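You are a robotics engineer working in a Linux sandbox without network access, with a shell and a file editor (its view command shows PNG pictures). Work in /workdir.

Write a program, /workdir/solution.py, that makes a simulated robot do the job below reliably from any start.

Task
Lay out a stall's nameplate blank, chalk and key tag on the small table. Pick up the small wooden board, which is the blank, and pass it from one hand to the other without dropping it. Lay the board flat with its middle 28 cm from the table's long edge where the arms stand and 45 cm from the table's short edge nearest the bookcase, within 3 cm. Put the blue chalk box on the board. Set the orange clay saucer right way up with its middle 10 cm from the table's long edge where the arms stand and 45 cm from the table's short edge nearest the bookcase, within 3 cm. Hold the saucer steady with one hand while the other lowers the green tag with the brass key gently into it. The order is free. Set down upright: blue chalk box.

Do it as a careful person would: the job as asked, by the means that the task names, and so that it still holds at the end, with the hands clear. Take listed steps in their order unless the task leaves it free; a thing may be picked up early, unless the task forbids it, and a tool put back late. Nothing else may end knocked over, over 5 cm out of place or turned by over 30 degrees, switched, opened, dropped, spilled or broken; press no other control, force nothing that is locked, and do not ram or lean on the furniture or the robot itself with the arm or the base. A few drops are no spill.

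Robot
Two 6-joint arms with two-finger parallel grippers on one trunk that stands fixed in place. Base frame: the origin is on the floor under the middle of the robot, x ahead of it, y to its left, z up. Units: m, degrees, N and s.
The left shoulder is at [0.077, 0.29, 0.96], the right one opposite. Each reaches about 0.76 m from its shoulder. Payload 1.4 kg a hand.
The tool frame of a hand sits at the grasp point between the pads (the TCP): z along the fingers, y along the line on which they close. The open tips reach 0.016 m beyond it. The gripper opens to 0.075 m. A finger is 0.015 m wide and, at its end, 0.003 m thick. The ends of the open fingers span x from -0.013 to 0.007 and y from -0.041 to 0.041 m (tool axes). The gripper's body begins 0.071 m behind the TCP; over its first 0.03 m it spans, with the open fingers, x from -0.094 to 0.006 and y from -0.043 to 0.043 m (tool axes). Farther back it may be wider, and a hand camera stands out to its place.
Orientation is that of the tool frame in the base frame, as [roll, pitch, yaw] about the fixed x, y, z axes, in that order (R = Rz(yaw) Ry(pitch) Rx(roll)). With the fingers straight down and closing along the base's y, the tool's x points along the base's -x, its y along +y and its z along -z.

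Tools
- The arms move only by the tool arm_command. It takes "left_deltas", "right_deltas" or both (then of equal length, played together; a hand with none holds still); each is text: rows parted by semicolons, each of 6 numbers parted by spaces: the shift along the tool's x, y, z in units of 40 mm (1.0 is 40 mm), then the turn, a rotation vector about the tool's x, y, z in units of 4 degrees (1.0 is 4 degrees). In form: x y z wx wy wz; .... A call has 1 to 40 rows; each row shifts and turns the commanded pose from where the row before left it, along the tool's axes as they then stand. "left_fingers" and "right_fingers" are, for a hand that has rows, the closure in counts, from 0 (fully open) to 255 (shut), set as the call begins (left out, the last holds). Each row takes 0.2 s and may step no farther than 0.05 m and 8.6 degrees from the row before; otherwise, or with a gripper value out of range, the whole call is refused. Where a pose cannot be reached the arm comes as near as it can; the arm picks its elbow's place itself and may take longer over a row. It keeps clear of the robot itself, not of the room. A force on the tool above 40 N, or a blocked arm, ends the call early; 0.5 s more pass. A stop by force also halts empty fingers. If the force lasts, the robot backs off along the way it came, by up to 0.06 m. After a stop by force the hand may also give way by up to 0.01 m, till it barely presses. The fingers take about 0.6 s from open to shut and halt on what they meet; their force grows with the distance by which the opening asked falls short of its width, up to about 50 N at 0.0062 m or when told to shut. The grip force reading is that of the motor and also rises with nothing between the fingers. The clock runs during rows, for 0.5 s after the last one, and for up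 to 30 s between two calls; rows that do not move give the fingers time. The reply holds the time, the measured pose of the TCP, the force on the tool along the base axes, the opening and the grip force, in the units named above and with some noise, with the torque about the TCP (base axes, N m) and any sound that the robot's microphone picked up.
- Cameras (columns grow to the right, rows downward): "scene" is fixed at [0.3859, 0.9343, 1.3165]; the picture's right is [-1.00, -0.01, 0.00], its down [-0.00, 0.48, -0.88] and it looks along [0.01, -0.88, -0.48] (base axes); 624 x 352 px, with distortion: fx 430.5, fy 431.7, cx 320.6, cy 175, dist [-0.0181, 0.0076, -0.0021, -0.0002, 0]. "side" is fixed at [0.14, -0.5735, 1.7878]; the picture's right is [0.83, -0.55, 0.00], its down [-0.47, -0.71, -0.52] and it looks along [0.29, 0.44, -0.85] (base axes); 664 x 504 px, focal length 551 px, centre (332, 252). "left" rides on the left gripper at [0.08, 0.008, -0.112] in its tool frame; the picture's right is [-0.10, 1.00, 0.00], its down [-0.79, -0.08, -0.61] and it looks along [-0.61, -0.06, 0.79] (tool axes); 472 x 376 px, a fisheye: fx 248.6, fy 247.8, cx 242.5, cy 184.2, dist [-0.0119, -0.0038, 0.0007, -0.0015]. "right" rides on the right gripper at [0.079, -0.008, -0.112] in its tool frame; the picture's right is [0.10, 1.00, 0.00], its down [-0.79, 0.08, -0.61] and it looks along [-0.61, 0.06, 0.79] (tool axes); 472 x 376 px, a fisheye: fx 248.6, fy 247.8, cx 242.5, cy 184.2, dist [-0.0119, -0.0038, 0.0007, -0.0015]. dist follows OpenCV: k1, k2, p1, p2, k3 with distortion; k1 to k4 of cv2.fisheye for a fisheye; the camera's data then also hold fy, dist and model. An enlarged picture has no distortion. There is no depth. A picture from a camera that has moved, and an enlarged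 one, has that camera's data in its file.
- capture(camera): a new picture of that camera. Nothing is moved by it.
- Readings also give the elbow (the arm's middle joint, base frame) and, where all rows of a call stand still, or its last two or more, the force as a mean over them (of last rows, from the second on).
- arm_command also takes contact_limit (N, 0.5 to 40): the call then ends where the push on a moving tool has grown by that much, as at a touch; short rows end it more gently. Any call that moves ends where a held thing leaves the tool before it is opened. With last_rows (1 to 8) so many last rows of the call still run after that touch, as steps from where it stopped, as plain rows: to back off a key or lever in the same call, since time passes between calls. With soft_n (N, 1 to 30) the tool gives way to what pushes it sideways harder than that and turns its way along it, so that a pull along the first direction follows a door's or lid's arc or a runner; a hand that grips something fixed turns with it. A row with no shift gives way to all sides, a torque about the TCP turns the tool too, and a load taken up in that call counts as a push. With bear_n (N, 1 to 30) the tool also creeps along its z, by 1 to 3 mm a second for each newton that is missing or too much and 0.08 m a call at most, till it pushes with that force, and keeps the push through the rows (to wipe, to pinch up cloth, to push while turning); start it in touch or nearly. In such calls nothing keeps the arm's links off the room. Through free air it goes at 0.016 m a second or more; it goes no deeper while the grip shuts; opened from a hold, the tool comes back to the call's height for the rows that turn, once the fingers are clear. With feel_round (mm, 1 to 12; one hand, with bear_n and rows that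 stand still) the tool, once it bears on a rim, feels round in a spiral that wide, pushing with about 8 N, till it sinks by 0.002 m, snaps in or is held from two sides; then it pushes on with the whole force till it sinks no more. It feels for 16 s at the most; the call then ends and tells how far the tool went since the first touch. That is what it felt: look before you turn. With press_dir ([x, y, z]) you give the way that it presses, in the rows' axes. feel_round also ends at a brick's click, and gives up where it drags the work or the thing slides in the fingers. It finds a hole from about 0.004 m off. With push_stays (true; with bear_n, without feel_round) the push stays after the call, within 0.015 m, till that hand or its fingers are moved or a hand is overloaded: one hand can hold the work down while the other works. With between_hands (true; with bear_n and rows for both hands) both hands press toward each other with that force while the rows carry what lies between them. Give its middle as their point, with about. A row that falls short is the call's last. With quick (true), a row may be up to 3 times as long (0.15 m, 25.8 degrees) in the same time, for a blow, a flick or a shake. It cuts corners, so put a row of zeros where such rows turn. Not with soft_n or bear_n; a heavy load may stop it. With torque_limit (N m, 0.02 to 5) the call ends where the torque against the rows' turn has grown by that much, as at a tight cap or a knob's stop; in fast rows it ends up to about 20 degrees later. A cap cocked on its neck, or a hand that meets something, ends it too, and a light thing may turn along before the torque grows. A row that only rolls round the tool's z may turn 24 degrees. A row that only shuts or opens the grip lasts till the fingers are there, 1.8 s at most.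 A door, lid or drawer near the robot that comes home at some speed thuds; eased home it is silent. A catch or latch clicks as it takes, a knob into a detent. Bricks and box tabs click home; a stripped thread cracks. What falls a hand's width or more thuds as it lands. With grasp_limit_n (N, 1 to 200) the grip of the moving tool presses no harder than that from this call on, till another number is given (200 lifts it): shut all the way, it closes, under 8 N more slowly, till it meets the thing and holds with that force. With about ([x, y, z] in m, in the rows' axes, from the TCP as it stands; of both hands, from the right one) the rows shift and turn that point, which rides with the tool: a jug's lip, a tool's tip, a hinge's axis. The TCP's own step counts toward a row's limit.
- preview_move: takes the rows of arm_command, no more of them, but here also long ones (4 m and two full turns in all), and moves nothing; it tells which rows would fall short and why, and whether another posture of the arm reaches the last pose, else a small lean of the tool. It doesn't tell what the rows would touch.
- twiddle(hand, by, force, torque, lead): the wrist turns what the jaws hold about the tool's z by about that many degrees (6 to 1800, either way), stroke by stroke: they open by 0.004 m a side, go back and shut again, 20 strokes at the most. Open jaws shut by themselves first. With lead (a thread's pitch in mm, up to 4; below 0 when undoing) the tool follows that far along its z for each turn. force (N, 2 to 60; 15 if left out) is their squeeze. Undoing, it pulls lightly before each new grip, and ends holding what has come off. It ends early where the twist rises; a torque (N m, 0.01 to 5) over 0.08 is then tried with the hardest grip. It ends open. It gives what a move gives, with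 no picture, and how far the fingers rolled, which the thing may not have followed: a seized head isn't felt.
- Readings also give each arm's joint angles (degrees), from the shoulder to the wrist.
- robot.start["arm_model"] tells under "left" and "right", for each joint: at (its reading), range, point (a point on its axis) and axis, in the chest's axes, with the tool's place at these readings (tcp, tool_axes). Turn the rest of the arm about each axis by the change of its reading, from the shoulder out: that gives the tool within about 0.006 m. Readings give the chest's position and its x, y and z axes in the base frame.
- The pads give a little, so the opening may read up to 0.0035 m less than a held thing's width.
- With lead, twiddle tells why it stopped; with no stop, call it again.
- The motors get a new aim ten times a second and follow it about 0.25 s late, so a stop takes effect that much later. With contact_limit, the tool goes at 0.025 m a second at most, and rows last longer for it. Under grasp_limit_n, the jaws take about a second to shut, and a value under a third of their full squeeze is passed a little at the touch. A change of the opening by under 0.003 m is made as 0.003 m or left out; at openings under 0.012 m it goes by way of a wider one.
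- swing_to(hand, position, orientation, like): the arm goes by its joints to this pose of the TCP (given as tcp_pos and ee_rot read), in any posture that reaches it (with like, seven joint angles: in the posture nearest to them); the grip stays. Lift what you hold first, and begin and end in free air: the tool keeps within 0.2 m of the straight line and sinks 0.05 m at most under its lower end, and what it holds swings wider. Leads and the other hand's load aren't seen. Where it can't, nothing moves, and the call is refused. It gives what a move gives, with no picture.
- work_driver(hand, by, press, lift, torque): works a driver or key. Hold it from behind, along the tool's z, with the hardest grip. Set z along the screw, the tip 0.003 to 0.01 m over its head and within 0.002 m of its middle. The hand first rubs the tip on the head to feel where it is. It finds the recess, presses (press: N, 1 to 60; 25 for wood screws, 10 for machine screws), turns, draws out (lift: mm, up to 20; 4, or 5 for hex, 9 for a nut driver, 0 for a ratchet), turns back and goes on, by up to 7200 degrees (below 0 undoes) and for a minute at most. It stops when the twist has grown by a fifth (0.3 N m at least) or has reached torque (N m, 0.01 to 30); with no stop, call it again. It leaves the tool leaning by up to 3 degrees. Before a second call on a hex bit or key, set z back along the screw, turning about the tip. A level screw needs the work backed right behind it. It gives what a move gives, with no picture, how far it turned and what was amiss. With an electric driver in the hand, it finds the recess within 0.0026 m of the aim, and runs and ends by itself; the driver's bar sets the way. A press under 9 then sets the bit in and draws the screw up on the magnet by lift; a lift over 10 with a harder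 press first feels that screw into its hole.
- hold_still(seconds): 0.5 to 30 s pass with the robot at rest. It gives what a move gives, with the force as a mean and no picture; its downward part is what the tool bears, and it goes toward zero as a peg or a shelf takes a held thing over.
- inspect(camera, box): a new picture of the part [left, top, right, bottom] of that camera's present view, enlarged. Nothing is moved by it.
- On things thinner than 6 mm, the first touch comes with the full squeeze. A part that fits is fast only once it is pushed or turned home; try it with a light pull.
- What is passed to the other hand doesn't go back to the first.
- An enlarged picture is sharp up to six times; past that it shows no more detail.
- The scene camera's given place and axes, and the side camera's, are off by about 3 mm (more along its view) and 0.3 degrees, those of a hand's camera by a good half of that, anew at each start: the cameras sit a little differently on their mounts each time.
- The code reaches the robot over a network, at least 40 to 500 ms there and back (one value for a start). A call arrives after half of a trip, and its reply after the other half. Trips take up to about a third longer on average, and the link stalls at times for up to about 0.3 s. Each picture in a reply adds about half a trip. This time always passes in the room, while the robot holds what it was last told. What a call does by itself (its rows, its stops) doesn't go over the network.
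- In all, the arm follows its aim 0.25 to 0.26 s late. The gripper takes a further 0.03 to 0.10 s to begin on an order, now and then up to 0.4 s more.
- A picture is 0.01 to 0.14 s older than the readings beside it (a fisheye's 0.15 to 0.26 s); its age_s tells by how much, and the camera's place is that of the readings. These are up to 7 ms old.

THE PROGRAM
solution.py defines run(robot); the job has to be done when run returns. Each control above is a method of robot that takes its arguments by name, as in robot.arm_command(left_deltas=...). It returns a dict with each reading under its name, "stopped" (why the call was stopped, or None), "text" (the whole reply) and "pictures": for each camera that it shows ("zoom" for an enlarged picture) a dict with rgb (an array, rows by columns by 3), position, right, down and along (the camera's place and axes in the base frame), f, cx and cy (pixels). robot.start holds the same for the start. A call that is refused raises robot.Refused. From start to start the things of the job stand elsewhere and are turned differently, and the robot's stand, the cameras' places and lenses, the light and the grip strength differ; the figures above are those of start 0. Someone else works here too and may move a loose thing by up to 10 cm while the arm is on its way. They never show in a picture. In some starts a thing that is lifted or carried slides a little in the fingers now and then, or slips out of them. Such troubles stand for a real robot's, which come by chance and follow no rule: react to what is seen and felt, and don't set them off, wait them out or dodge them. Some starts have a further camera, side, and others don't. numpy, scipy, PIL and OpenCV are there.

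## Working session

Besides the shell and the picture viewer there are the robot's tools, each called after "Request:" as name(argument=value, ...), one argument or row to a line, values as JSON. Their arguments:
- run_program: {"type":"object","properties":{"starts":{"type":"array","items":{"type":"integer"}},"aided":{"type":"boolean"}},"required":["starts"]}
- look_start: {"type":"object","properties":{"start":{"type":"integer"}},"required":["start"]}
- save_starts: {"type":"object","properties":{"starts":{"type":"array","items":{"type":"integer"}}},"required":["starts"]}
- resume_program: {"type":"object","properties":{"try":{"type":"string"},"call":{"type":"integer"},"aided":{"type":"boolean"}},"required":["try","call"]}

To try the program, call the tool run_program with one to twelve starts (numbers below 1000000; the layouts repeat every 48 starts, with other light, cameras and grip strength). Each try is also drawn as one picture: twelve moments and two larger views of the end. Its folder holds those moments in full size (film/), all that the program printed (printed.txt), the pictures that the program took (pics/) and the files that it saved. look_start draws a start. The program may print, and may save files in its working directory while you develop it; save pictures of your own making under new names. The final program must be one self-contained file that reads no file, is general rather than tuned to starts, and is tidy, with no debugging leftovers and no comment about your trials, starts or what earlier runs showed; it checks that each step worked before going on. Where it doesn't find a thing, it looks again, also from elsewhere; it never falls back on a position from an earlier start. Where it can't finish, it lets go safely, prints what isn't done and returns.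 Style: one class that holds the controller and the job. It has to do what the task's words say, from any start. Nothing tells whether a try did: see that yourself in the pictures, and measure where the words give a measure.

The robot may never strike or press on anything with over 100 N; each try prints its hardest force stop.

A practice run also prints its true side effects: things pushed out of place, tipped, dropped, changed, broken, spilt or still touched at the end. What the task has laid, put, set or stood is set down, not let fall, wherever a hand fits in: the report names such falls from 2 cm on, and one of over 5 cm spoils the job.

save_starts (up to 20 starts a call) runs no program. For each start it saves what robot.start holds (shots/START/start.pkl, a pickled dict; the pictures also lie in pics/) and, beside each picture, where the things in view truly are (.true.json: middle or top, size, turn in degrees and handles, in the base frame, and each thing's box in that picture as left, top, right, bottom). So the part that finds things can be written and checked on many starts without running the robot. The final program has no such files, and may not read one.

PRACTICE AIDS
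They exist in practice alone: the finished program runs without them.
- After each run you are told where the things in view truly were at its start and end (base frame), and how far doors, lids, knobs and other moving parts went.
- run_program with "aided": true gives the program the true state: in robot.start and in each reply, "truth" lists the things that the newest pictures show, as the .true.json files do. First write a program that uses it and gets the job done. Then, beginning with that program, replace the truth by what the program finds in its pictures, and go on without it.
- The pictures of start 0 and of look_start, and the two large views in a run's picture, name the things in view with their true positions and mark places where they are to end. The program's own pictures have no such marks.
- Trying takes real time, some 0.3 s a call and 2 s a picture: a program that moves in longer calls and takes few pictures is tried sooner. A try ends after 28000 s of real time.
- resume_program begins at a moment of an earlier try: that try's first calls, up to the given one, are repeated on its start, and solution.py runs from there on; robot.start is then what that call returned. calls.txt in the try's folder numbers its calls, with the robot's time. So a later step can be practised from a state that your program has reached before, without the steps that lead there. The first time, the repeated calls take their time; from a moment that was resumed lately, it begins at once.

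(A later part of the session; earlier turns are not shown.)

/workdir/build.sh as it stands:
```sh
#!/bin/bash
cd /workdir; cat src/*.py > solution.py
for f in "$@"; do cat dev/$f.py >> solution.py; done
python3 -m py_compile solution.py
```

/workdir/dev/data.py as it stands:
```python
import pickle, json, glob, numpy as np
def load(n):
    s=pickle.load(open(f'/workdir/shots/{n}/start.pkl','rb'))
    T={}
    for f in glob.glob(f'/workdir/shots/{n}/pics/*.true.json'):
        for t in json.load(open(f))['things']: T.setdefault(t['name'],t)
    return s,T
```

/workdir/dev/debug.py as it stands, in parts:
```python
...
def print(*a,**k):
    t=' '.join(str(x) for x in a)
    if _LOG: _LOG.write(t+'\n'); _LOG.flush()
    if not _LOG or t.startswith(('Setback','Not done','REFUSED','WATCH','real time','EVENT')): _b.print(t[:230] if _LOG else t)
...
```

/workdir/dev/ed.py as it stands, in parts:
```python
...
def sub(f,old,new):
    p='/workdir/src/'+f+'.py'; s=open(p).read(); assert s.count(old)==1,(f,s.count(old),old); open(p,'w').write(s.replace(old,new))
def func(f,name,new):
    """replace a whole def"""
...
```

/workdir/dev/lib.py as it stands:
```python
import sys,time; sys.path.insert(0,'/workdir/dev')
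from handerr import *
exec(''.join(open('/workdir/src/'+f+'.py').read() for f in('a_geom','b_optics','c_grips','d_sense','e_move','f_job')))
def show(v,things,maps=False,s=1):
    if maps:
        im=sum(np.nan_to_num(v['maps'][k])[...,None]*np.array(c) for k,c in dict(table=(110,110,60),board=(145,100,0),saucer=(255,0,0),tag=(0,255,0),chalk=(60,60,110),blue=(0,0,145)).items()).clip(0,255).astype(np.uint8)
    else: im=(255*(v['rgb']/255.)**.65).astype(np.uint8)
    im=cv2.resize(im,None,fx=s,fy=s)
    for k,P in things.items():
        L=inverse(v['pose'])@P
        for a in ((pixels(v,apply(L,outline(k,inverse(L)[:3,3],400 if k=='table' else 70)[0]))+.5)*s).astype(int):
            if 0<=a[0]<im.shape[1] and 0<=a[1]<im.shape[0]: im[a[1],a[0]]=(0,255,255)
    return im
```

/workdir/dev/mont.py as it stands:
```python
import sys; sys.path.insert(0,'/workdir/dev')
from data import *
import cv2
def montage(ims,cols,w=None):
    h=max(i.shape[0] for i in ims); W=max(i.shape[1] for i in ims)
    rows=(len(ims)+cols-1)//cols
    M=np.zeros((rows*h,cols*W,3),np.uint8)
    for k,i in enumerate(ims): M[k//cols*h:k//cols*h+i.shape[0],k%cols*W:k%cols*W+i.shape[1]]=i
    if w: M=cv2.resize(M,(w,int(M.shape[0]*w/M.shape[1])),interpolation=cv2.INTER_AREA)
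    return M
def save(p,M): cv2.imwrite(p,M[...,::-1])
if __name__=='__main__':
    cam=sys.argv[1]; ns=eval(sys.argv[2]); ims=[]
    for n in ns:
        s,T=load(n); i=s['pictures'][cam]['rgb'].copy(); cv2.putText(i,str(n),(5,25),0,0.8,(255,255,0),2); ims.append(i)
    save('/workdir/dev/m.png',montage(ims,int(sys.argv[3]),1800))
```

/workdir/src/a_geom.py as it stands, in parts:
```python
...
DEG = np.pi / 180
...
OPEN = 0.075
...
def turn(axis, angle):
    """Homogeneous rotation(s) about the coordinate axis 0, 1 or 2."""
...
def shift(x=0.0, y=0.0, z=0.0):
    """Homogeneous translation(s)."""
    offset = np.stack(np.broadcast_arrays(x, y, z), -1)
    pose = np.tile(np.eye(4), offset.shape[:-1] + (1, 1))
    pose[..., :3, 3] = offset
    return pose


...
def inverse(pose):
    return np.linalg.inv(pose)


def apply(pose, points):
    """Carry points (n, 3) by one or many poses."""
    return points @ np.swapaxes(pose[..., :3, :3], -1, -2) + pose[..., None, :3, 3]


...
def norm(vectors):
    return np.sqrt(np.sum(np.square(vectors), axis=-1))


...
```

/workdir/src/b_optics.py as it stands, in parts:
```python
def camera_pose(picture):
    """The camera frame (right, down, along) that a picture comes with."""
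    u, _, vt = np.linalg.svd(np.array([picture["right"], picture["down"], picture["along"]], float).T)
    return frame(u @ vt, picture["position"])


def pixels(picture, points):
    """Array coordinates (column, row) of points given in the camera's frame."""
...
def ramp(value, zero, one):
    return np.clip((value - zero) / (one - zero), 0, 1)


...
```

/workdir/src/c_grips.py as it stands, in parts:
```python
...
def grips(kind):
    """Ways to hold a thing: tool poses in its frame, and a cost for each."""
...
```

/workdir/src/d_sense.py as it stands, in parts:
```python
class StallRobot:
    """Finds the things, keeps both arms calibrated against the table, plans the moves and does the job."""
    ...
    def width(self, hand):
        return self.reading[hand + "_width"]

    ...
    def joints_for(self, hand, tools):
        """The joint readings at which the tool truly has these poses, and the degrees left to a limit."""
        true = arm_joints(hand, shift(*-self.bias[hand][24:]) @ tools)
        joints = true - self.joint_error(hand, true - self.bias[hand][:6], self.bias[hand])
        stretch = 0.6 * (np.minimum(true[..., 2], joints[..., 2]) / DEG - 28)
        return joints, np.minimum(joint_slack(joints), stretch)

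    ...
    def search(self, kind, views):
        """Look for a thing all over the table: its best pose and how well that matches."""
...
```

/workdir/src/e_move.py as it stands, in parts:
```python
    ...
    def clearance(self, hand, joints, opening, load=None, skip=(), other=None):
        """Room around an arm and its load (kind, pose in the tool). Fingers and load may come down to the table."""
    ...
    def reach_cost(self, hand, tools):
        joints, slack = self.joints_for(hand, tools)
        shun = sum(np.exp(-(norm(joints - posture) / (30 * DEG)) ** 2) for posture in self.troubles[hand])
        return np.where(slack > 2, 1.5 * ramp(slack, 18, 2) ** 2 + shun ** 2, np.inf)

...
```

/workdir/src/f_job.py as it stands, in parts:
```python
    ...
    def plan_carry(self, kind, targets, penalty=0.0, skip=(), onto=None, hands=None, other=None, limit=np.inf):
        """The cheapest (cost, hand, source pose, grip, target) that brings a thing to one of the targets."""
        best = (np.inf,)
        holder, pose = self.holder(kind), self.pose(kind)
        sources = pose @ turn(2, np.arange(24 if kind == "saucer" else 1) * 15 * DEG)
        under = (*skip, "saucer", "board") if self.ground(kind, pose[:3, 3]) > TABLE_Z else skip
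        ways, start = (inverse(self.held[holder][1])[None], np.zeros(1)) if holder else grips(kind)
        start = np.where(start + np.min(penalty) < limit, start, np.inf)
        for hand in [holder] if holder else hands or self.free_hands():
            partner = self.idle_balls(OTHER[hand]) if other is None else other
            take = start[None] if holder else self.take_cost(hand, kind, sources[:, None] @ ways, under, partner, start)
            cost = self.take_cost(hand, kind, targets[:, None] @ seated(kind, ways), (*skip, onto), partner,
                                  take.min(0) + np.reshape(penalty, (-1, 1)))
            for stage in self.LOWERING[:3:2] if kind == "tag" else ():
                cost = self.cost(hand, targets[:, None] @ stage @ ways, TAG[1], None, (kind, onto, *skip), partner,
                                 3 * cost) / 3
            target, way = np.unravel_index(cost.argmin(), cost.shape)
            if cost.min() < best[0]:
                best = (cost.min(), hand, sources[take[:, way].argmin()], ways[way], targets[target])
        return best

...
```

```bash
cd /workdir; cat dev/mock.py dev/debug.py dev/noside.py dev/ed.py
```

```text
"""kinematic dry run: perfect arms, vision replaced by the believed state"""
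import sys,time,signal,io,contextlib,os; sys.path[:0]=['/workdir','/workdir/dev']
from handerr import load,poses
import solution as S; from solution import *
os.chdir('/tmp')
class M:
    class Refused(Exception): pass
    def __init__(s,n):
        s.start,T=load(n); s.P=poses(T); s.r={k:v for k,v in s.start.items() if k not in('pictures','arm_model')}
        s.T={h:frame(Rotation.from_euler('xyz',s.r[h+'_ee_rot'],degrees=True).as_matrix(),s.r[h+'_tcp_pos']) for h in HANDS}
    def hold_still(s,**a): return s.r
    swing_to=hold_still
    def arm_command(s,**a):
        s.r=dict(s.r)
        for h in HANDS:
            if h+'_deltas' not in a: continue
            for row in a[h+'_deltas'].split(';'):
                v=np.array(row.split(),float); assert norm(v[:3])<=1.25 and norm(v[3:])<=2.15,v
                s.T[h]=s.T[h]@nudged(np.eye(4),np.r_[v[:3]*.04,v[3:]*4*DEG]); s.r['time']+=.2
            s.r[h+'_tcp_pos']=s.T[h][:3,3]; s.r[h+'_ee_rot']=Rotation.from_matrix(s.T[h][:3,:3]).as_euler('xyz',degrees=True); s.r['time']+=.7
            if h+'_fingers' in a:
                w=OPEN*(1-a[h+'_fingers']/255)
                if w==0:
                    b=s.bot; k=min(('board','chalk','saucer','tag'),key=lambda k:solid_distance((s.T[h]@shift(z=.012))[:3,3],b.shapes(k,b.pose(k))[0])); w=dict(board=.01,chalk=.025,saucer=.004,tag=.04)[k]
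                s.r[h+'_width']=w
        return s.r
def ft(s,p):
    m=s.robot.r; m.bot=s; s.things=dict(m.P); s.things['mug']=shift(z=-.053)@m.P['board']; s.handle_ways=heading(m.P['table'])+np.r_[17:23,15,16,23]*15*DEG
    if len(sys.argv)>3: exec(sys.argv[3])
    return True
def lk(s,*a,**k): s.latest={}; return True
StallRobot.find_table=ft; StallRobot.look=lk; StallRobot.survey=StallRobot.develop=StallRobot.look_around=lambda *a,**k:None; StallRobot.key_side=lambda *a:1
def boom(*a): raise TimeoutError
signal.signal(signal.SIGALRM,boom)
for n in eval(sys.argv[1]):
    t=time.time(); signal.alarm(200); o=io.StringIO(); tap=S._Tap(M(n))
    try:
        with contextlib.redirect_stdout(o): StallRobot(tap).work()
    except Exception: import traceback; o.write('Crash '+traceback.format_exc()[-700:].replace('\n','|'))
    L=o.getvalue().split('\n')
    if sys.argv[2]=='v': print(o.getvalue())
    print(n,'calls',tap.n,'%.0fs cpu %.0f'%(tap.t,time.time()-t),' '.join(l.split()[1]+l.split()[2][0] if l.startswith('   plan') else 'PARK-'+l.split()[-1] for l in L if l.startswith('   plan') or 'put_aside' in l)[:150],sorted({l for l in L if l.startswith(('Setback','Not done','Crash'))}) or '',flush=True)


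# ===== development only =====
import time as _time, pickle as _pickle, signal as _signal, os as _os, threading as _th
np.set_printoptions(precision=1,suppress=True,linewidth=220)
_U=np.r_[[1000]*3,[1/DEG]*3]
_N={'side table top':'table','small wooden board':'board','blue chalk box':'chalk','clay saucer':'saucer','green key fob':'tag','mug':'mug'}
import builtins as _b
_LOG=None; _STATES=[]
def print(*a,**k):
    t=' '.join(str(x) for x in a)
    if _LOG: _LOG.write(t+'\n'); _LOG.flush()
    if not _LOG or t.startswith(('Setback','Not done','REFUSED','WATCH','real time','EVENT')): _b.print(t[:230] if _LOG else t)
class _Stop(BaseException): pass
class _Tap:
    def __init__(s,r): s.r=r; s.start=r.start; s.Refused=r.Refused; s.n=0; s.log=[]; s.t=0; s.truth={}; s.t0=_time.time(); s.note(r.start)
    def note(s,o):
        for t in o.get('truth') or []:
            if t['name'] in _N: s.truth[_N[t['name']]]=t
    def __getattr__(s,k):
        def f(**a):
            s.n+=1
            try: o=getattr(s.r,k)(**a)
            except s.Refused as e: print('REFUSED',k,e); raise
            s.t=o.get('time',s.t); s.note(o); s.log.append((k,a,o))
            x={q:v for q,v in o.items() if q not in('text','time','pictures','truth','stops so far') and not q.startswith(('stopped in','left_','right_','chest','left joints','right joints')) and v is not None and str(v) not in ('','[]','False')}
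            if x: print('EVENT #%d'%s.n,x)
            return o
        return f
def _p(T): return '%s yaw %.0f tilt %.0f'%((T[:3,3]*1000).round().astype(int),heading(T)/DEG,np.arccos(np.clip(T[2,2],-1,1))/DEG)
def _wrap(name,after):
    f=getattr(StallRobot,name)
    def g(s,*a,**k):
        if _time.time()-s.robot.t0>_LIMIT: raise _Stop()
        t=_time.time()
        if name in('look','survey') and _LOG: _STATES.append((name,s.robot.n,[x for x in a if isinstance(x,str)],_pickle.dumps({q:v for q,v in s.__dict__.items() if q not in('robot','latest','reading')}),{q:v for q,v in s.reading.items() if q!='pictures'}))
        if after is None: print('[#%d %.0fs]'%(s.robot.n,s.robot.t),name,*[x for x in a if isinstance(x,str)],flush=True)
        o=f(s,*a,**k)
        if after: after(s,o,_time.time()-t,*a,**k)
        return o
    setattr(StallRobot,name,g)
def _tr(s,k):
    t=s.robot.truth.get(k)
    return ' TRUE %s yaw %s tilt %s'%(t.get('centre',t.get('top')),t.get('yaw'),t.get('tilt')) if t else ''
def _near(k,T):
    W=grips(k)[0]; return W[np.argmin(norm((T@W)[:,:3,3])/.05+norm((T@W-np.eye(4))[:,:3,:3].reshape(-1,9)))]
def _look(s,o,dt,hand,target=None,*a,**k):
    print('   #%d look'%s.robot.n,hand,target,o,'err',between(s.read_tool(hand),s.tool(hand))*_U,'w %.1f'%(s.width(hand)*1000),(_p(s.pose(target))+_tr(s,target)) if target in s.things else '',('inhand '+str(between(np.eye(4),s.held[hand][1]@_near(target,s.held[hand][1]))*_U)) if s.holder(target)==hand else '')
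    if hasattr(s,'latest') and 'rgb' in s.latest: _save(s,s.latest)
def _save(s,v):
    im=(255*(v['rgb']/255.)**.7).astype(np.uint8)
    for k in s.things:
        L=inverse(v['pose'])@s.pose(k)
        for a in (pixels(v,apply(L,outline(k,inverse(L)[:3,3],400 if k=='table' else 90)[0]))+.5).astype(int):
            if 0<=a[0]<im.shape[1] and 0<=a[1]<im.shape[0]: im[a[1],a[0]]=(0,255,255)
    cv2.putText(im,'#%d %s'%(s.robot.n,v['camera']),(5,im.shape[0]-8),0,.6,(255,255,0),2)
    if _LOG: cv2.imwrite('ov_%03d_%s.jpg'%(s.robot.n,v['camera']),im[...,::-1],[1,92])
def _survey(s,o,dt,*a,**k):
    print('   #%d survey %.0fs'%(s.robot.n,dt),'; '.join(k+' '+_p(s.pose(k))+_er(s,k) for k in s.things),'handle',len(s.handle_ways))
    for v in o or []: _save(s,v)
def _er(s,k):
    t=s.robot.truth.get(k)
    return ' e%.0f'%(1000*norm(s.pose(k)[:3,3]-t.get('centre',t.get('top')))) if t else ''
def _plan(s,o,dt,*a,**k): print('   plan %.2f %s skip %s (%.1fs)'%(o[0],o[1] if len(o)>1 else '',a,dt))
def _settle(s,o,dt,hand,pose,*a,**k):
    e=between(pose,s.tool(hand))*_U
    if norm(e[:3])>3: print('   #%d settle left over'%s.robot.n,e,s.reading.get(hand+'_force'))
def _jaws(s,o,dt,hand,opening,*a,**k):
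    if opening==0: print('   #%d shut'%s.robot.n,hand,s.width(hand),s.reading.get(hand+'_finger_force'),s.reading.get(hand+'_force'),(s.joints(hand)/DEG).round())
_LIMIT=1500
for _n in('pass_board','lay_board','place_chalk','place_saucer','place_tag','close_on','set_down','let_go','put_aside','recover','push_board','right_chalk'):
    if hasattr(StallRobot,_n): _wrap(_n,None)
for _n in('plan_pass','plan_laying','plan_push','plan_chalk','plan_saucer','plan_tag'): _wrap(_n,_plan)
_wrap('look',_look); _wrap('survey',_survey); _wrap('settle',_settle); _wrap('jaws',_jaws); _wrap('send',lambda *a,**k:0); _wrap('clearance',lambda *a,**k:0)
def run(robot):
    global _LOG; _LOG=open('log.txt','w')
    dog=_th.Timer(_LIMIT+120,lambda:_os._exit(3)); dog.daemon=True; dog.start()
    tap=_Tap(robot)
    if _NOSIDE: tap.start=dict(tap.start,pictures={c:p for c,p in tap.start['pictures'].items() if c!='side'})
    try: _main(tap)
    except _Stop: print('WATCHDOG')
    finally:
        dog.cancel(); print('real time %.0f cpu %.0f'%(_time.time()-tap.t0,_time.process_time())); _pickle.dump((tap.start,tap.log),open('log.pkl','wb')); _pickle.dump(_STATES,open('states.pkl','wb'))
def _main(tap):
    s=StallRobot(tap); s.work()
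    for v in s.close_ups((s.things['table']@shift(-.13))[:3,3],.12): cv2.imwrite('end_%s.jpg'%v['camera'],(255*(v['rgb'][...,::-1]/255.)**.7).astype(np.uint8))
_NOSIDE=False
_NOSIDE=True
import re
def sub(f,old,new):
    p='/workdir/src/'+f+'.py'; s=open(p).read(); assert s.count(old)==1,(f,s.count(old),old); open(p,'w').write(s.replace(old,new))
def func(f,name,new):
    """replace a whole def"""
    p='/workdir/src/'+f+'.py'; L=open(p).read().split('\n')
    i=[k for k,l in enumerate(L) if re.match(r'(    )?def %s\('%name,l)]; assert len(i)==1,(name,i); i=i[0]
    ind=len(L[i])-len(L[i].lstrip()); j=i+1
    while j<len(L) and (not L[j].strip() or len(L[j])-len(L[j].lstrip())>ind): j+=1
    while not L[j-1].strip(): j-=1
    L[i:j+(not new.strip())]=new.strip('\n').split('\n') if new.strip() else []; open(p,'w').write('\n'.join(L))
```

```bash
cd /workdir/dev; export OMP_NUM_THREADS=1 OPENBLAS_NUM_THREADS=1
python3 - <<'E'
s=open('mock.py').read()
if 'ru_maxrss' not in s:
    s=s.replace("print(n,'calls',tap.n,","print(n,'rss',__import__('resource').getrusage(0).ru_maxrss//1024,'calls',tap.n,")
    open('mock.py','w').write(s)
E
for n in 15 9 0; do timeout 200 python3 mock.py "[$n]" q; done; tail -20 ../runs/014_start975/log.txt | cut -c1-260; ls ../runs/014_start975 | head -20; tail -3 ../runs/014_start975/calls.txt | cut -c1-200
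```

```text
15 rss 1653 calls 142 255s cpu 19 4.08l 2.33l 0.95r 0.21l 0.00l 3.03l 1.12l 
9 rss 1339 calls 143 261s cpu 20 4.21r 2.02r 0.89l 0.00l 0.01l 3.36l 2.74l 
0 rss 802 calls 136 248s cpu 13 3.32l 1.75l 0.60r 0.59l 0.00l 0.97l 0.71l 
   #48 shut right 0.0106 54.8 [1.1, 0.2, 1.2] [ 45. 100.  21. -31.  -0.  90.]
   #51 look right board True err [-2.4 -1.3  0.7  0.1  0.2 -0.7] w 10.6 [627 332 866] yaw -135 tilt 1 TRUE [0.626, 0.33, 0.868] yaw -135.0 tilt 1 inhand [-1.1 -0.9  1.5 -0.4  0.9 -1.9]
   plan 2.34 right skip ((),) (0.3s)
   #54 look right board True err [-5.8 -2.5  7.7 -0.3 -1.2 -0.5] w 10.6 [561 174 954] yaw -141 tilt 1 TRUE [0.561, 0.178, 0.953] yaw -141.0 tilt 1 inhand [-1.3 -2.1 -0.1 -0.1  0.4 -1.1]
[#54 95s] close_on left board
   #58 look left board True err [ 8.1 -6.   0.1 -0.2  0.8 -0.4] w 59.8 [560 172 955] yaw -142 tilt 1 TRUE [0.561, 0.177, 0.953] yaw -141.0 tilt 1 
   #61 look left board True err [ 8.  -6.2 -0.8 -0.1  0.9 -0.2] w 59.8 [559 171 955] yaw -142 tilt 1 TRUE [0.561, 0.177, 0.953] yaw -141.0 tilt 1 
   #64 look left board True err [ 7.9 -6.5 -1.2 -0.   0.9 -0.2] w 59.8 [559 170 955] yaw -142 tilt 1 TRUE [0.561, 0.177, 0.953] yaw -141.0 tilt 1 
   #66 shut left 0.0106 55.1 [-3.6, -0.5, 1.2] [ 13.  44. 112. -67. -65. -91.]
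[#66 109s] let_go right
   #71 look left board True err [ 7.8 -7.1 -2.1 -0.2  1.1 -0.3] w 10.6 [562 170 951] yaw -141 tilt 1 TRUE [0.561, 0.176, 0.949] yaw -141.0 tilt 1 inhand [-0.9  1.2  0.2  0.3 -1.7 -0.5]
   #73 look right None False err [ 7.3  0.5  3.8 -1.6 -1.8  0.8] w 59.6  
   #73 survey 3s table [438 350 740] yaw 45 tilt 0 e18; board [562 170 951] yaw -141 tilt 1 e6; mug [628 325 788] yaw -135 tilt 0 e14; saucer [511 550 754] yaw -0 tilt 0 e6; chalk [517 253 758] yaw 56 tilt 0 e2; tag [193 556 747] yaw 135 tilt 0 e9 handle 16
[#73 129s] lay_board
   plan 0.89 left skip ((),) (0.1s)
   #76 look left board True err [ 4.5 -6.4 -3.2 -0.2  1.6 -1. ] w 10.6 [419 330 798] yaw -135 tilt 17 TRUE [0.418, 0.331, 0.797] yaw -136.0 tilt 17 inhand [-2.1 -0.1 -0.5 -0.3 -1.5 -0.3]
   #85 look left None False err [-4.9 -3.9  4.7  0.1  1.9 -1.5] w 39.6  
   #86 look right None False err [ 8.4  1.1  4.5 -1.7 -1.9  0.9] w 59.6  
   #86 survey 6s table [438 350 740] yaw 45 tilt 0 e18; board [411 325 746] yaw -135 tilt 0 e8; mug [628 325 788] yaw -135 tilt 0 e14; saucer [509 550 754] yaw -0 tilt 0 e6; chalk [517 253 758] yaw 55 tilt 0 e3; tag [193 556 747] yaw 135 tilt 0 e9 handle 12
[#86 152s] place_chalk
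calls.txt
film
film.png
log.txt
ov_000_left.jpg
ov_000_right.jpg
ov_001_left.jpg
ov_001_right.jpg
ov_001_scene.jpg
ov_005_left.jpg
ov_006_left.jpg
ov_006_right.jpg
ov_006_scene.jpg
ov_009_left.jpg
ov_011_left.jpg
ov_014_left.jpg
ov_020_left.jpg
ov_022_left.jpg
ov_033_left.jpg
ov_034_left.jpg
84 151.6 s capture
85 151.8 s capture
86 152.0 s capture
```

```bash
cd /workdir/dev; export OMP_NUM_THREADS=1 OPENBLAS_NUM_THREADS=1
python3 - <<'E'
from ed import *
import re
func('e_move','cost','''
    def cost(self, hand, tools, opening, skip, other, start):
        """Add to start how awkward tool poses are: infinite if out of reach or in collision."""
        cost = start + self.reach_cost(hand, tools)
        fit = np.argwhere(np.isfinite(cost))
        for first in range(0, len(fit), 200):
            batch = tuple(fit[first:first + 200].T)
            gap = self.clearance(hand, self.joints_for(hand, tools[batch])[0], opening, None, skip, other)
            cost[batch] += np.where(gap > 0.002, 1.5 * ramp(gap, 0.03, 0.002) ** 2 + 3 * ramp(gap, 0.007, 0.002), np.inf)
        return cost
''')
p='/workdir/src/f_job.py'; s=open(p).read()
print(len(re.findall(r'self\.cost\(',s)))
s,n=re.subn(r'(self\.cost\([^\n]*?), None, \(',r'\1, (',s); print(n)
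open(p,'w').write(s)
sub('f_job','''        ways, start = (inverse(self.held[holder][1])[None], np.zeros(1)) if holder else grips(kind)
        start = np.where(start + np.min(penalty) < limit, start, np.inf)
''','''        ways, start = (inverse(self.held[holder][1])[None], np.zeros(1)) if holder else grips(kind)
        penalty = penalty + np.zeros(len(targets))
        hopeful, useful = penalty + start.min() < limit, start + penalty.min() < limit
        if not hopeful.any():
            return best
        targets, penalty, ways, start = targets[hopeful], penalty[hopeful], ways[useful], start[useful]
''')
sub('f_job','take.min(0) + np.reshape(penalty, (-1, 1)))','take.min(0) + penalty[:, None])')
E
cd ..; ./build.sh debug; cd dev; for n in 15 9 0 26; do timeout 200 python3 mock.py "[$n]" q; done
```

```text
6
6
15 rss 173 calls 142 255s cpu 16 4.08l 2.33l 0.95r 0.21l 0.00l 3.03l 1.12l 
9 rss 173 calls 143 261s cpu 16 4.21r 2.02r 0.89l 0.00l 0.01l 3.36l 2.74l 
0 rss 153 calls 136 248s cpu 11 3.32l 1.75l 0.60r 0.59l 0.00l 0.97l 0.71l 
26 rss 153 calls 136 247s cpu 19 4.83l 3.40l 1.17r 0.09l 0.00l 4.28l 1.84l 
```

```bash
cd /workdir/dev; cat > fault.py <<'E'
# development only: let each listed thing fall once, to test the recovery
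_FAULTS=['chalk','saucer','tag']
_send0=StallRobot.send
def _send(s,hand,aims,**o):
    k=s.held.get(hand,(None,))[0]
    if not hasattr(s,'_dropped'): s._dropped=set(); s._rng=np.random.default_rng(int(abs(s.robot.start['left_tcp_pos'][0])*1e4)); s._when={q:s._rng.integers(2) for q in('chalk','saucer','tag','board')}; s._cnt=collections.Counter()
    if k in _FAULTS and k not in s._dropped and not o and len(aims)>3 and (k!='board' or s.passed or s._when[k]==0):
        s._cnt[k]+=1
        if s._cnt[k]>s._when[k] or k=='board':
            s._dropped.add(k); m=max(1,min(len(aims)-1,int(len(aims)*s._rng.uniform(.4,.8))))
            print('EVENT injected drop of',k,'mode',s._when[k],'row',m,len(aims))
            _send0(s,hand,aims[:m])
            _send0(s,hand,aims[m:],**{hand+'_fingers':int(255*(1-min(s.width(hand)+(.06 if k=='board' else .012),OPEN)/OPEN))})
            return _send0(s,hand,np.tile(aims[-1],(6,1)),**{hand+'_fingers':255})
    return _send0(s,hand,aims,**o)
StallRobot.send=_send
E
cd ..; ./build.sh debug fault; cd dev; export OMP_NUM_THREADS=1 OPENBLAS_NUM_THREADS=1; timeout 200 python3 mock.py "[15]" q
```

```text
15 rss 174 calls 148 263s cpu 14 4.08l 2.33l 0.95r 0.21l 0.00l 3.03l 1.12l 
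```

Request:
run_program(
  starts=[975,1100,1101,1102,1103,1104],
  aided=true,
)

```text
start 975: the program ran to its end; ended at 409 s after 254 calls; force stops 0; side effects: none; picture: runs/015_start975/film.png
truly, at the start (base frame, m): small wooden board middle [0.627, 0.33, 0.84], turned -135.0 degrees; side table top top [0.438, 0.368, 0.74], turned 135.0 degrees; blue chalk box middle [0.516, 0.255, 0.758], turned -125.0 degrees; clay saucer middle [0.51, 0.556, 0.754], turned 121.0 degrees; green key fob middle [0.306, 0.402, 0.748], turned 178.0 degrees; key ring middle [0.344, 0.401, 0.743], turned to 1.9 degrees (shut -100.0, open 100.0); brass key middle [0.36, 0.414, 0.742], turned to 1.1 degrees (shut -125.0, open 45.0); mug middle [0.64, 0.318, 0.787], turned -45.0 degrees
truly, at the end (base frame, m): small wooden board middle [0.421, 0.336, 0.745], turned -136.0 degrees; side table top top [0.438, 0.368, 0.74], turned 135.0 degrees; blue chalk box middle [0.42, 0.336, 0.769], turned 59.0 degrees; clay saucer middle [0.306, 0.211, 0.754], turned -134.0 degrees; green key fob middle [0.316, 0.225, 0.753], turned 108.0 degrees; key ring middle [0.328, 0.188, 0.748], turned to 2.0 degrees (shut -100.0, open 100.0); brass key middle [0.31, 0.179, 0.747], turned to -122.8 degrees (shut -125.0, open 45.0); mug middle [0.64, 0.318, 0.787], turned -45.0 degrees
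truly, parts that move: key ring turns from -100 (shut) to 100 (open) degrees: 1.9 at the start, -100 to 4 on the way, 2 at the end; brass key turns from -125 (shut) to 45 (open) degrees: 1.1 at the start, -122.8 to 1.3 on the way, -122.8 at the end
EVENT injected drop of tag mode 0 row 7 11
Setback: the tag slipped out of the left hand
EVENT injected drop of chalk mode 0 row 2 6
Setback: the chalk slipped out of the left hand
EVENT injected drop of saucer mode 0 row 3 5
Setback: the saucer slipped out of the left hand
real time 774 cpu 57

start 1100: the program ran to its end; ended at 398 s after 263 calls; force stops 0; side effects: blue box tipped; picture: runs/015_start1100/film.png
truly, at the start (base frame, m): small wooden board middle [0.6, -0.16, 0.84], turned -180.0 degrees; side table top top [0.62, 0.0, 0.74], turned 90.0 degrees; blue chalk box middle [0.472, -0.182, 0.758], turned -116.0 degrees; clay saucer middle [0.656, 0.264, 0.754], turned 78.0 degrees; green key fob middle [0.436, 0.134, 0.748], turned -8.0 degrees; brass key middle [0.381, 0.128, 0.742], turned to 1.1 degrees (shut -125.0, open 45.0); key ring middle [0.398, 0.14, 0.743], turned to 1.9 degrees (shut -100.0, open 100.0)
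truly, at the end (base frame, m): small wooden board middle [0.586, -0.003, 0.745], turned -2.0 degrees; side table top top [0.62, 0.0, 0.74], turned 90.0 degrees; blue chalk box middle [0.593, 0.0, 0.764], turned 179.0 degrees; clay saucer middle [0.41, -0.005, 0.754], turned 68.0 degrees; green key fob middle [0.425, 0.0, 0.753], turned 75.0 degrees
truly, parts that move: brass key turns from -125 (shut) to 45 (open) degrees: 1.1 at the start, -125 to 1.9 on the way, -125 at the end; key ring turns from -100 (shut) to 100 (open) degrees: 1.9 at the start, -100 to 2 on the way, 2 at the end
EVENT injected drop of chalk mode 1 row 16 23
EVENT #85 {'heard': 'thud'}
Setback: the chalk slipped out of the right hand
Setback: the chalk is not where it was
Setback: the chalk is not where it was
EVENT injected drop of saucer mode 1 row 10 22
Setback: the saucer slipped out of the left hand
EVENT injected drop of tag mode 1 row 11 18
Setback: the tag slipped out of the left hand
EVENT #250 {'left hand out of reach, approached as far as the arm can': "row 1 (row 1: the arm can't take that pose from this posture; short by 0.0 m and 3.0 degrees)"}
real time 749 cpu 59

start 1101: the program ran to its end; ended at 348 s after 238 calls; force stops 0; side effects: blue box tipped; picture: runs/015_start1101/film.png
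truly, at the start (base frame, m): small wooden board middle [0.562, -0.16, 0.84], turned -180.0 degrees; side table top top [0.57, 0.0, 0.74], turned 90.0 degrees; blue chalk box middle [0.351, -0.156, 0.758], turned -126.0 degrees; clay saucer middle [0.5, 0.26, 0.754], turned -90.0 degrees; green key fob middle [0.35, 0.142, 0.748], turned 78.0 degrees; key ring middle [0.342, 0.104, 0.743], turned to 1.9 degrees (shut -100.0, open 100.0); brass key middle [0.352, 0.087, 0.742], turned to 1.1 degrees (shut -125.0, open 45.0)
truly, at the end (base frame, m): small wooden board middle [0.537, -0.001, 0.745], turned 90.0 degrees; side table top top [0.57, 0.0, 0.74], turned 90.0 degrees; blue chalk box middle [0.535, 0.001, 0.764], turned -123.0 degrees; clay saucer middle [0.37, -0.001, 0.754], turned -120.0 degrees; green key fob middle [0.384, 0.004, 0.753], turned 75.0 degrees; mug middle [0.562, -0.178, 0.787], turned -90.0 degrees
truly, parts that move: key ring turns from -100 (shut) to 100 (open) degrees: 1.9 at the start, -100 to 2.5 on the way, 2 at the end; brass key turns from -125 (shut) to 45 (open) degrees: 1.1 at the start, -125 to 1.7 on the way, -125 at the end
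EVENT injected drop of chalk mode 1 row 9 18
Setback: the chalk slipped out of the right hand
Setback: the chalk is not where it was
EVENT injected drop of saucer mode 1 row 10 17
Setback: the saucer slipped out of the left hand
EVENT injected drop of tag mode 0 row 6 11
Setback: the tag slipped out of the left hand
real time 677 cpu 43

start 1102: the program ran to its end; ended at 377 s after 259 calls; force stops 0; side effects: blue box tipped; picture: runs/015_start1102/film.png
truly, at the start (base frame, m): small wooden board middle [0.516, -0.11, 0.84], turned -180.0 degrees; side table top top [0.62, 0.05, 0.74], turned 90.0 degrees; blue chalk box middle [0.385, -0.052, 0.758], turned 36.0 degrees; clay saucer middle [0.525, 0.281, 0.754], turned -97.0 degrees; green key fob middle [0.398, 0.242, 0.748], turned 69.0 degrees; key ring middle [0.385, 0.206, 0.743], turned to 1.9 degrees (shut -100.0, open 100.0); brass key middle [0.392, 0.187, 0.742], turned to 1.1 degrees (shut -125.0, open 45.0); mug middle [0.516, -0.128, 0.787], turned -90.0 degrees
truly, at the end (base frame, m): small wooden board middle [0.588, 0.048, 0.745], turned 105.0 degrees; side table top top [0.62, 0.05, 0.74], turned 90.0 degrees; blue chalk box middle [0.58, 0.077, 0.764], turned -25.0 degrees; clay saucer middle [0.413, 0.052, 0.754], turned -56.0 degrees; green key fob middle [0.426, 0.059, 0.753], turned 74.0 degrees; mug middle [0.516, -0.128, 0.787], turned -90.0 degrees
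truly, parts that move: key ring turns from -100 (shut) to 100 (open) degrees: 1.9 at the start, -100 to 2 on the way, 2 at the end; brass key turns from -125 (shut) to 45 (open) degrees: 1.1 at the start, -125.1 to 45 on the way, -125 at the end
EVENT injected drop of chalk mode 1 row 22 30
Setback: the chalk slipped out of the left hand
Setback: the chalk is not where it was
Setback: the chalk is not where it was
Setback: the chalk is not where it was
EVENT injected drop of saucer mode 0 row 2 5
Setback: the saucer slipped out of the left hand
EVENT injected drop of tag mode 1 row 10 22
Setback: the tag slipped out of the left hand
real time 682 cpu 45

start 1103: the program ran to its end; ended at 468 s after 242 calls; force stops 0; side effects: none; picture: runs/015_start1103/film.png
truly, at the start (base frame, m): small wooden board middle [0.569, -0.11, 0.84], turned -180.0 degrees; side table top top [0.57, 0.05, 0.74], turned 90.0 degrees; blue chalk box middle [0.331, -0.193, 0.758], turned -174.0 degrees; clay saucer middle [0.666, 0.27, 0.754], turned -108.0 degrees; green key fob middle [0.393, 0.332, 0.748], turned 79.0 degrees; brass key middle [0.397, 0.277, 0.742], turned to 1.1 degrees (shut -125.0, open 45.0); key ring middle [0.386, 0.294, 0.743], turned to 1.9 degrees (shut -100.0, open 100.0)
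truly, at the end (base frame, m): small wooden board middle [0.54, 0.05, 0.745], turned 90.0 degrees; side table top top [0.57, 0.05, 0.74], turned 90.0 degrees; blue chalk box middle [0.541, 0.051, 0.769], turned 92.0 degrees; clay saucer middle [0.369, 0.044, 0.754], turned -102.0 degrees; green key fob middle [0.383, 0.05, 0.753], turned 73.0 degrees
truly, parts that move: brass key turns from -125 (shut) to 45 (open) degrees: 1.1 at the start, -125 to 21.9 on the way, -125 at the end; key ring turns from -100 (shut) to 100 (open) degrees: 1.9 at the start, -100 to 2 on the way, 2 at the end
EVENT injected drop of chalk mode 0 row 4 6
Setback: the chalk slipped out of the left hand
EVENT injected drop of saucer mode 0 row 3 5
Setback: the saucer slipped out of the left hand
EVENT injected drop of tag mode 1 row 7 16
Setback: the tag slipped out of the left hand
real time 821 cpu 37

start 1104: the program ran to its end; ended at 513 s after 282 calls; force stops 0; side effects: none; picture: runs/015_start1104/film.png
truly, at the start (base frame, m): small wooden board middle [0.462, -0.21, 0.84], turned -180.0 degrees; side table top top [0.57, -0.05, 0.74], turned 90.0 degrees; blue chalk box middle [0.307, -0.163, 0.758], turned 104.0 degrees; clay saucer middle [0.511, 0.23, 0.754], turned 79.0 degrees; green key fob middle [0.308, 0.136, 0.748], turned -175.0 degrees; key ring middle [0.346, 0.139, 0.743], turned to 1.9 degrees (shut -100.0, open 100.0); brass key middle [0.36, 0.154, 0.742], turned to 1.1 degrees (shut -125.0, open 45.0); mug middle [0.462, -0.228, 0.787], turned -90.0 degrees
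truly, at the end (base frame, m): small wooden board middle [0.539, -0.053, 0.745], turned 75.0 degrees; side table top top [0.57, -0.05, 0.74], turned 90.0 degrees; blue chalk box middle [0.541, -0.052, 0.769], turned 92.0 degrees; clay saucer middle [0.367, -0.065, 0.754], turned 29.0 degrees; green key fob middle [0.381, -0.053, 0.753], turned 97.0 degrees; mug middle [0.462, -0.228, 0.787], turned -90.0 degrees; brass key middle [0.366, -0.097, 0.747], turned to -123.7 degrees (shut -125.0, open 45.0); key ring middle [0.386, -0.091, 0.748], turned to 2.0 degrees (shut -100.0, open 100.0)
truly, parts that move: key ring turns from -100 (shut) to 100 (open) degrees: 1.9 at the start, -100 to 2 on the way, 2 at the end; brass key turns from -125 (shut) to 45 (open) degrees: 1.1 at the start, -123.7 to 24.4 on the way, -123.7 at the end
Setback: the chalk is not where it was
EVENT injected drop of chalk mode 0 row 3 7
Setback: the chalk slipped out of the right hand
EVENT injected drop of saucer mode 1 row 9 17
Setback: the saucer slipped out of the left hand
Setback: the tag is not where it was
EVENT injected drop of tag mode 1 row 6 16
Setback: the tag slipped out of the left hand
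real time 917 cpu 55
```

```bash
cd /workdir; for s in 1100 1101 1102; do echo == $s; grep -n -A22 "chalk slipped" runs/015_start$s/log.txt | grep -E "chalk" | cut -c1-250 | sed 's/table \[.*saucer/../'; done; cat dev/ovs.py; cat dev/replay.py
```

```text
== 1100
43:Setback: the chalk slipped out of the right hand
48-   #95 survey 5s .. [652 262 754] yaw -0 tilt 0 e4; tag [434 132 747] yaw 168 tilt 0 e3; chalk [552 -99 758] yaw 29 tilt 0 e7 ha
49-[#95 136s] place_chalk
52-[#95 136s] close_on right chalk
53-   #98 look right chalk True err [-3.1 -7.5 -6.4 -1.6  2.4  0.9] w 47.9 [553 -97 758] yaw 29 tilt 0 TRUE [0.553, -0.097, 0.764] yaw -150.0 tilt 9 
54-   #101 look right chalk True err [-2.7 -8.2 -5.9 -1.5  2.2  0.8] w 47.9 [553 -97 758] yaw 31 tilt 0 TRUE [0.553, -0.097, 0.764] yaw -150.0 tilt 9 
55-   #103 look right chalk False err [-3.6 -7.6 -6.  -1.4  2.2  0.9] w 47.9 [553 -97 758] yaw 31 tilt 0 TRUE [0.572, -0.107, 0.753] yaw -167.0 tilt 90 
56-Setback: the chalk is not where it was
61-   #112 survey 5s .. [652 262 754] yaw -0 tilt 0 e4; tag [434 132 747] yaw 168 tilt 0 e3; chalk [ 567 -107  758] yaw 17 tilt 0 e
62-[#112 158s] place_chalk
64-[#112 158s] close_on right chalk
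65-   #115 look right chalk True err [-1.7 -7.6 -6.8 -1.4  2.1  0.7] w 47.9 [ 571 -108  758] yaw 19 tilt 0 TRUE [0.572, -0.107, 0.753] yaw -167.0 tilt 90 
== 1101
42:Setback: the chalk slipped out of the right hand
47-   #92 survey 6s .. [501 258 754] yaw 0 tilt 0 e2; tag [350 143 747] yaw -101 tilt 0 e1; chalk [420 -62 758] yaw 66 tilt 0 e5 h
48-[#92 118s] place_chalk
50-[#92 118s] close_on left chalk
51-   #95 look left chalk True err [0.7 5.2 1.4 1.3 1.2 2.8] w 47.8 [415 -86 758] yaw 67 tilt 0 TRUE [0.42, -0.06, 0.753] yaw -112.0 tilt 90 
52-Setback: the chalk is not where it was
57-   #104 survey 5s .. [501 258 754] yaw 0 tilt 0 e2; tag [350 143 747] yaw -101 tilt 0 e1; chalk [420 -62 758] yaw 66 tilt 0 e5 
58-[#104 138s] place_chalk
60-[#104 138s] close_on right chalk
61-   #107 look right chalk True err [-1.  -4.6  8.5  0.1 -3.9  2.8] w 48.1 [421 -63 758] yaw 62 tilt 0 TRUE [0.42, -0.06, 0.753] yaw -112.0 tilt 90 
62-   #109 look right chalk True err [-1.6 -4.9  8.6 -0.1 -3.8  2.9] w 48.1 [419 -61 758] yaw 66 tilt 0 TRUE [0.42, -0.06, 0.753] yaw -112.0 tilt 90 
63-   #111 look right chalk True err [-1.6 -5.2  8.2  0.1 -3.8  2.9] w 48.1 [417 -58 758] yaw 67 tilt 0 TRUE [0.42, -0.06, 0.753] yaw -112.0 tilt 90 
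== 1102
42:Setback: the chalk slipped out of the left hand
47-   #93 survey 5s .. [524 280 754] yaw 0 tilt 0 e2; tag [397 243 747] yaw -114 tilt 0 e2; chalk [489   0 758] yaw 123 tilt 0 e6 
48-[#93 123s] place_chalk
50-[#93 123s] close_on left chalk
51-   #96 look left chalk True err [-0.9  7.5 -3.5  0.3  2.1 -0.1] w 48.0 [508 -29 758] yaw 122 tilt 0 TRUE [0.486, 0.0, 0.753] yaw -56.0 tilt 90 
52-Setback: the chalk is not where it was
57-   #105 survey 4s .. [523 280 754] yaw 0 tilt 0 e2; tag [397 243 747] yaw -114 tilt 0 e2; chalk [489   0 758] yaw 123 tilt 0 e6
58-[#105 140s] place_chalk
60-[#105 140s] close_on left chalk
61-   #108 look left chalk True err [-1.1  7.3 -0.8  0.2  2.1  0.2] w 48.0 [500 -17 758] yaw 123 tilt 0 TRUE [0.486, 0.0, 0.753] yaw -56.0 tilt 90 
62-Setback: the chalk is not where it was
import sys,glob,re; sys.path.insert(0,'/workdir/dev')
from mont import *
d=glob.glob('/workdir/runs/'+sys.argv[1])[0]; lo,hi=int(sys.argv[2]),int(sys.argv[3])
fs=[f for f in sorted(glob.glob(d+'/ov_*.jpg')) if lo<=int(re.search(r'ov_(\d+)',f).group(1))<=hi]
if len(sys.argv)>4: fs=[f for f in fs if re.search(sys.argv[4],f.split('/')[-1])]
ims=[cv2.imread(f)[...,::-1] for f in fs[:12]]
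ims=[cv2.resize(i,(472,int(i.shape[0]*472/i.shape[1]))) if i.shape[1]!=472 else i for i in ims]
save('/workdir/dev/m.png',montage(ims,min(len(ims),3 if len(ims)<10 else 4),None if len(ims)<10 else 1600)); print(len(fs))
"""rebuild views of recorded surveys"""
from lib import *
import glob
def runs(pat):
    for d in sorted(glob.glob('/workdir/runs/'+pat)):
        S,L=pickle.load(open(d+'/log.pkl','rb')); yield d,S,L,pickle.load(open(d+'/states.pkl','rb'))
def bot(S,L,st,noside=False):
    class R:
        start=S; n=st[1]
        def capture(s,camera):
            i=next(i for i in range(st[1]-1,len(L)) if L[i][0]=='capture' and L[i][1]['camera']==camera and (i>=st[1] or st[0]=='look' and L[i+1][0]!='capture')); return L[i][2]
        def inspect(s,camera,box):
            for i in range(st[1],min(st[1]+8,len(L))):
                if L[i][0]=='inspect' and L[i][1]['camera']==camera: return L[i][2]
            return {'pictures':{'zoom':s.capture(camera)['pictures'][camera]}}
    b=StallRobot(R()); b.__dict__.update(pickle.loads(st[3])); b.reading=st[4]
    if noside: b.fixed=['scene']
    return b
```

```bash
cd /workdir/dev; python3 - <<'E'
import cv2,glob
from mont import *
R='/workdir/runs/015_start'
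fs=[R+'1100/ov_115_right.jpg',R+'1101/ov_107_right.jpg',R+'1102/ov_096_left.jpg',R+'1101/ov_095_left.jpg']
import re
for s in('1100','1101'):
    L=open(R+s+'/log.txt').read(); m=re.search(r'#(\d+) look (\w+) chalk',L); fs.append(R+s+'/ov_%03d_%s.jpg'%(int(m.group(1)),m.group(2)))
ims=[cv2.imread(f)[...,::-1] for f in fs]
for f in (R+'1100/end_scene.jpg',R+'1101/end_scene.jpg',R+'1103/end_scene.jpg'):
    i=cv2.imread(f)[...,::-1]; ims.append(cv2.resize(i,(472,int(i.shape[0]*472/i.shape[1]))))
save('m.png',montage(ims,3,None))
E
```

```text
(no output)
```

View /workdir/dev/m.png

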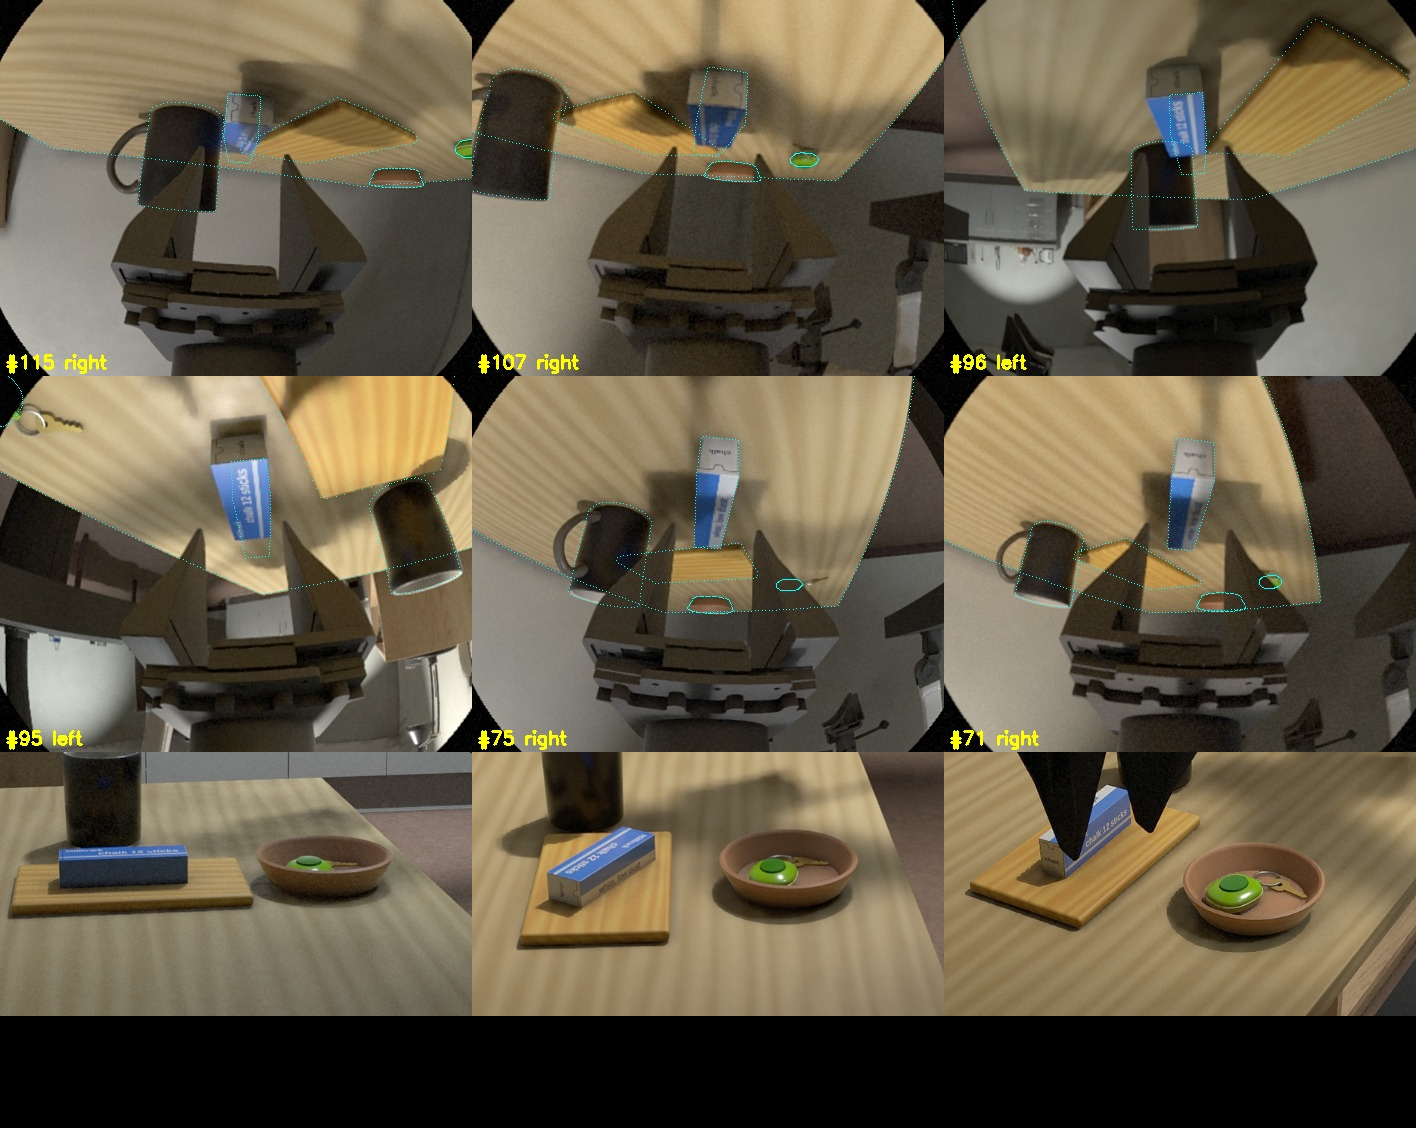

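```bash
cd /workdir/dev; cat lib.py | head -20; cat > faces.py <<'E'
from replay import *
from mont import *
best={}
for d in sorted(glob.glob('/workdir/runs/01[45]_*')):
    try: S,L=pickle.load(open(d+'/log.pkl','rb'))
    except Exception: continue
    for k,a,o in L[-2:]:
        if k!='inspect': continue
        t=[t for t in o.get('truth') or [] if 'chalk' in t['name']]
        if not t or t[0]['tilt']>5: continue
        t=t[0]; P=shift(*t['centre'])@turn(2,t['yaw']*DEG); p=o['pictures']['zoom']; C=camera_pose(p); eye=(inverse(P)@C)[:3,3]; eye/=norm(eye)
        u,v=np.meshgrid(np.linspace(-.066,.066,396),np.linspace(.026,-.026,156))
        for name,pts,c in(('+y',np.dstack([-u,0*u+.013,v]),eye[1]),('-y',np.dstack([u,0*u-.013,v]),-eye[1]),('+z',np.dstack([u,v,0*u+.018]),eye[2])):
            if c>.4:
                at=pixels(p,apply(inverse(C)@P,pts.reshape(-1,3))).reshape(*u.shape,2).astype(np.float32)
                im=cv2.remap(p['rgb'],at[...,0],at[...,1],1); im=(255*(im/im.max())**.7).astype(np.uint8); cv2.putText(im,name+' '+d[-4:],(2,14),0,.5,(255,255,0),1)
                best.setdefault(name,[]).append((c,im))
print(t)
ims=[]
for n in best: ims+=[i for c,i in sorted(best[n],key=lambda x:-x[0])[:3]]
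save('m.png',montage(ims,3,None))
E
python3 faces.py
```

```text
import sys,time; sys.path.insert(0,'/workdir/dev')
from handerr import *
exec(''.join(open('/workdir/src/'+f+'.py').read() for f in('a_geom','b_optics','c_grips','d_sense','e_move','f_job')))
def show(v,things,maps=False,s=1):
    if maps:
        im=sum(np.nan_to_num(v['maps'][k])[...,None]*np.array(c) for k,c in dict(table=(110,110,60),board=(145,100,0),saucer=(255,0,0),tag=(0,255,0),chalk=(60,60,110),blue=(0,0,145)).items()).clip(0,255).astype(np.uint8)
    else: im=(255*(v['rgb']/255.)**.65).astype(np.uint8)
    im=cv2.resize(im,None,fx=s,fy=s)
    for k,P in things.items():
        L=inverse(v['pose'])@P
        for a in ((pixels(v,apply(L,outline(k,inverse(L)[:3,3],400 if k=='table' else 70)[0]))+.5)*s).astype(int):
            if 0<=a[0]<im.shape[1] and 0<=a[1]<im.shape[0]: im[a[1],a[0]]=(0,255,255)
    return im
{'name': 'blue chalk box', 'centre': [0.42, 0.336, 0.769], 'size': [0.112, 0.026, 0.036], 'yaw': 59.0, 'tilt': 0, 'foot_top_z': [0.751, 0.787]}
```

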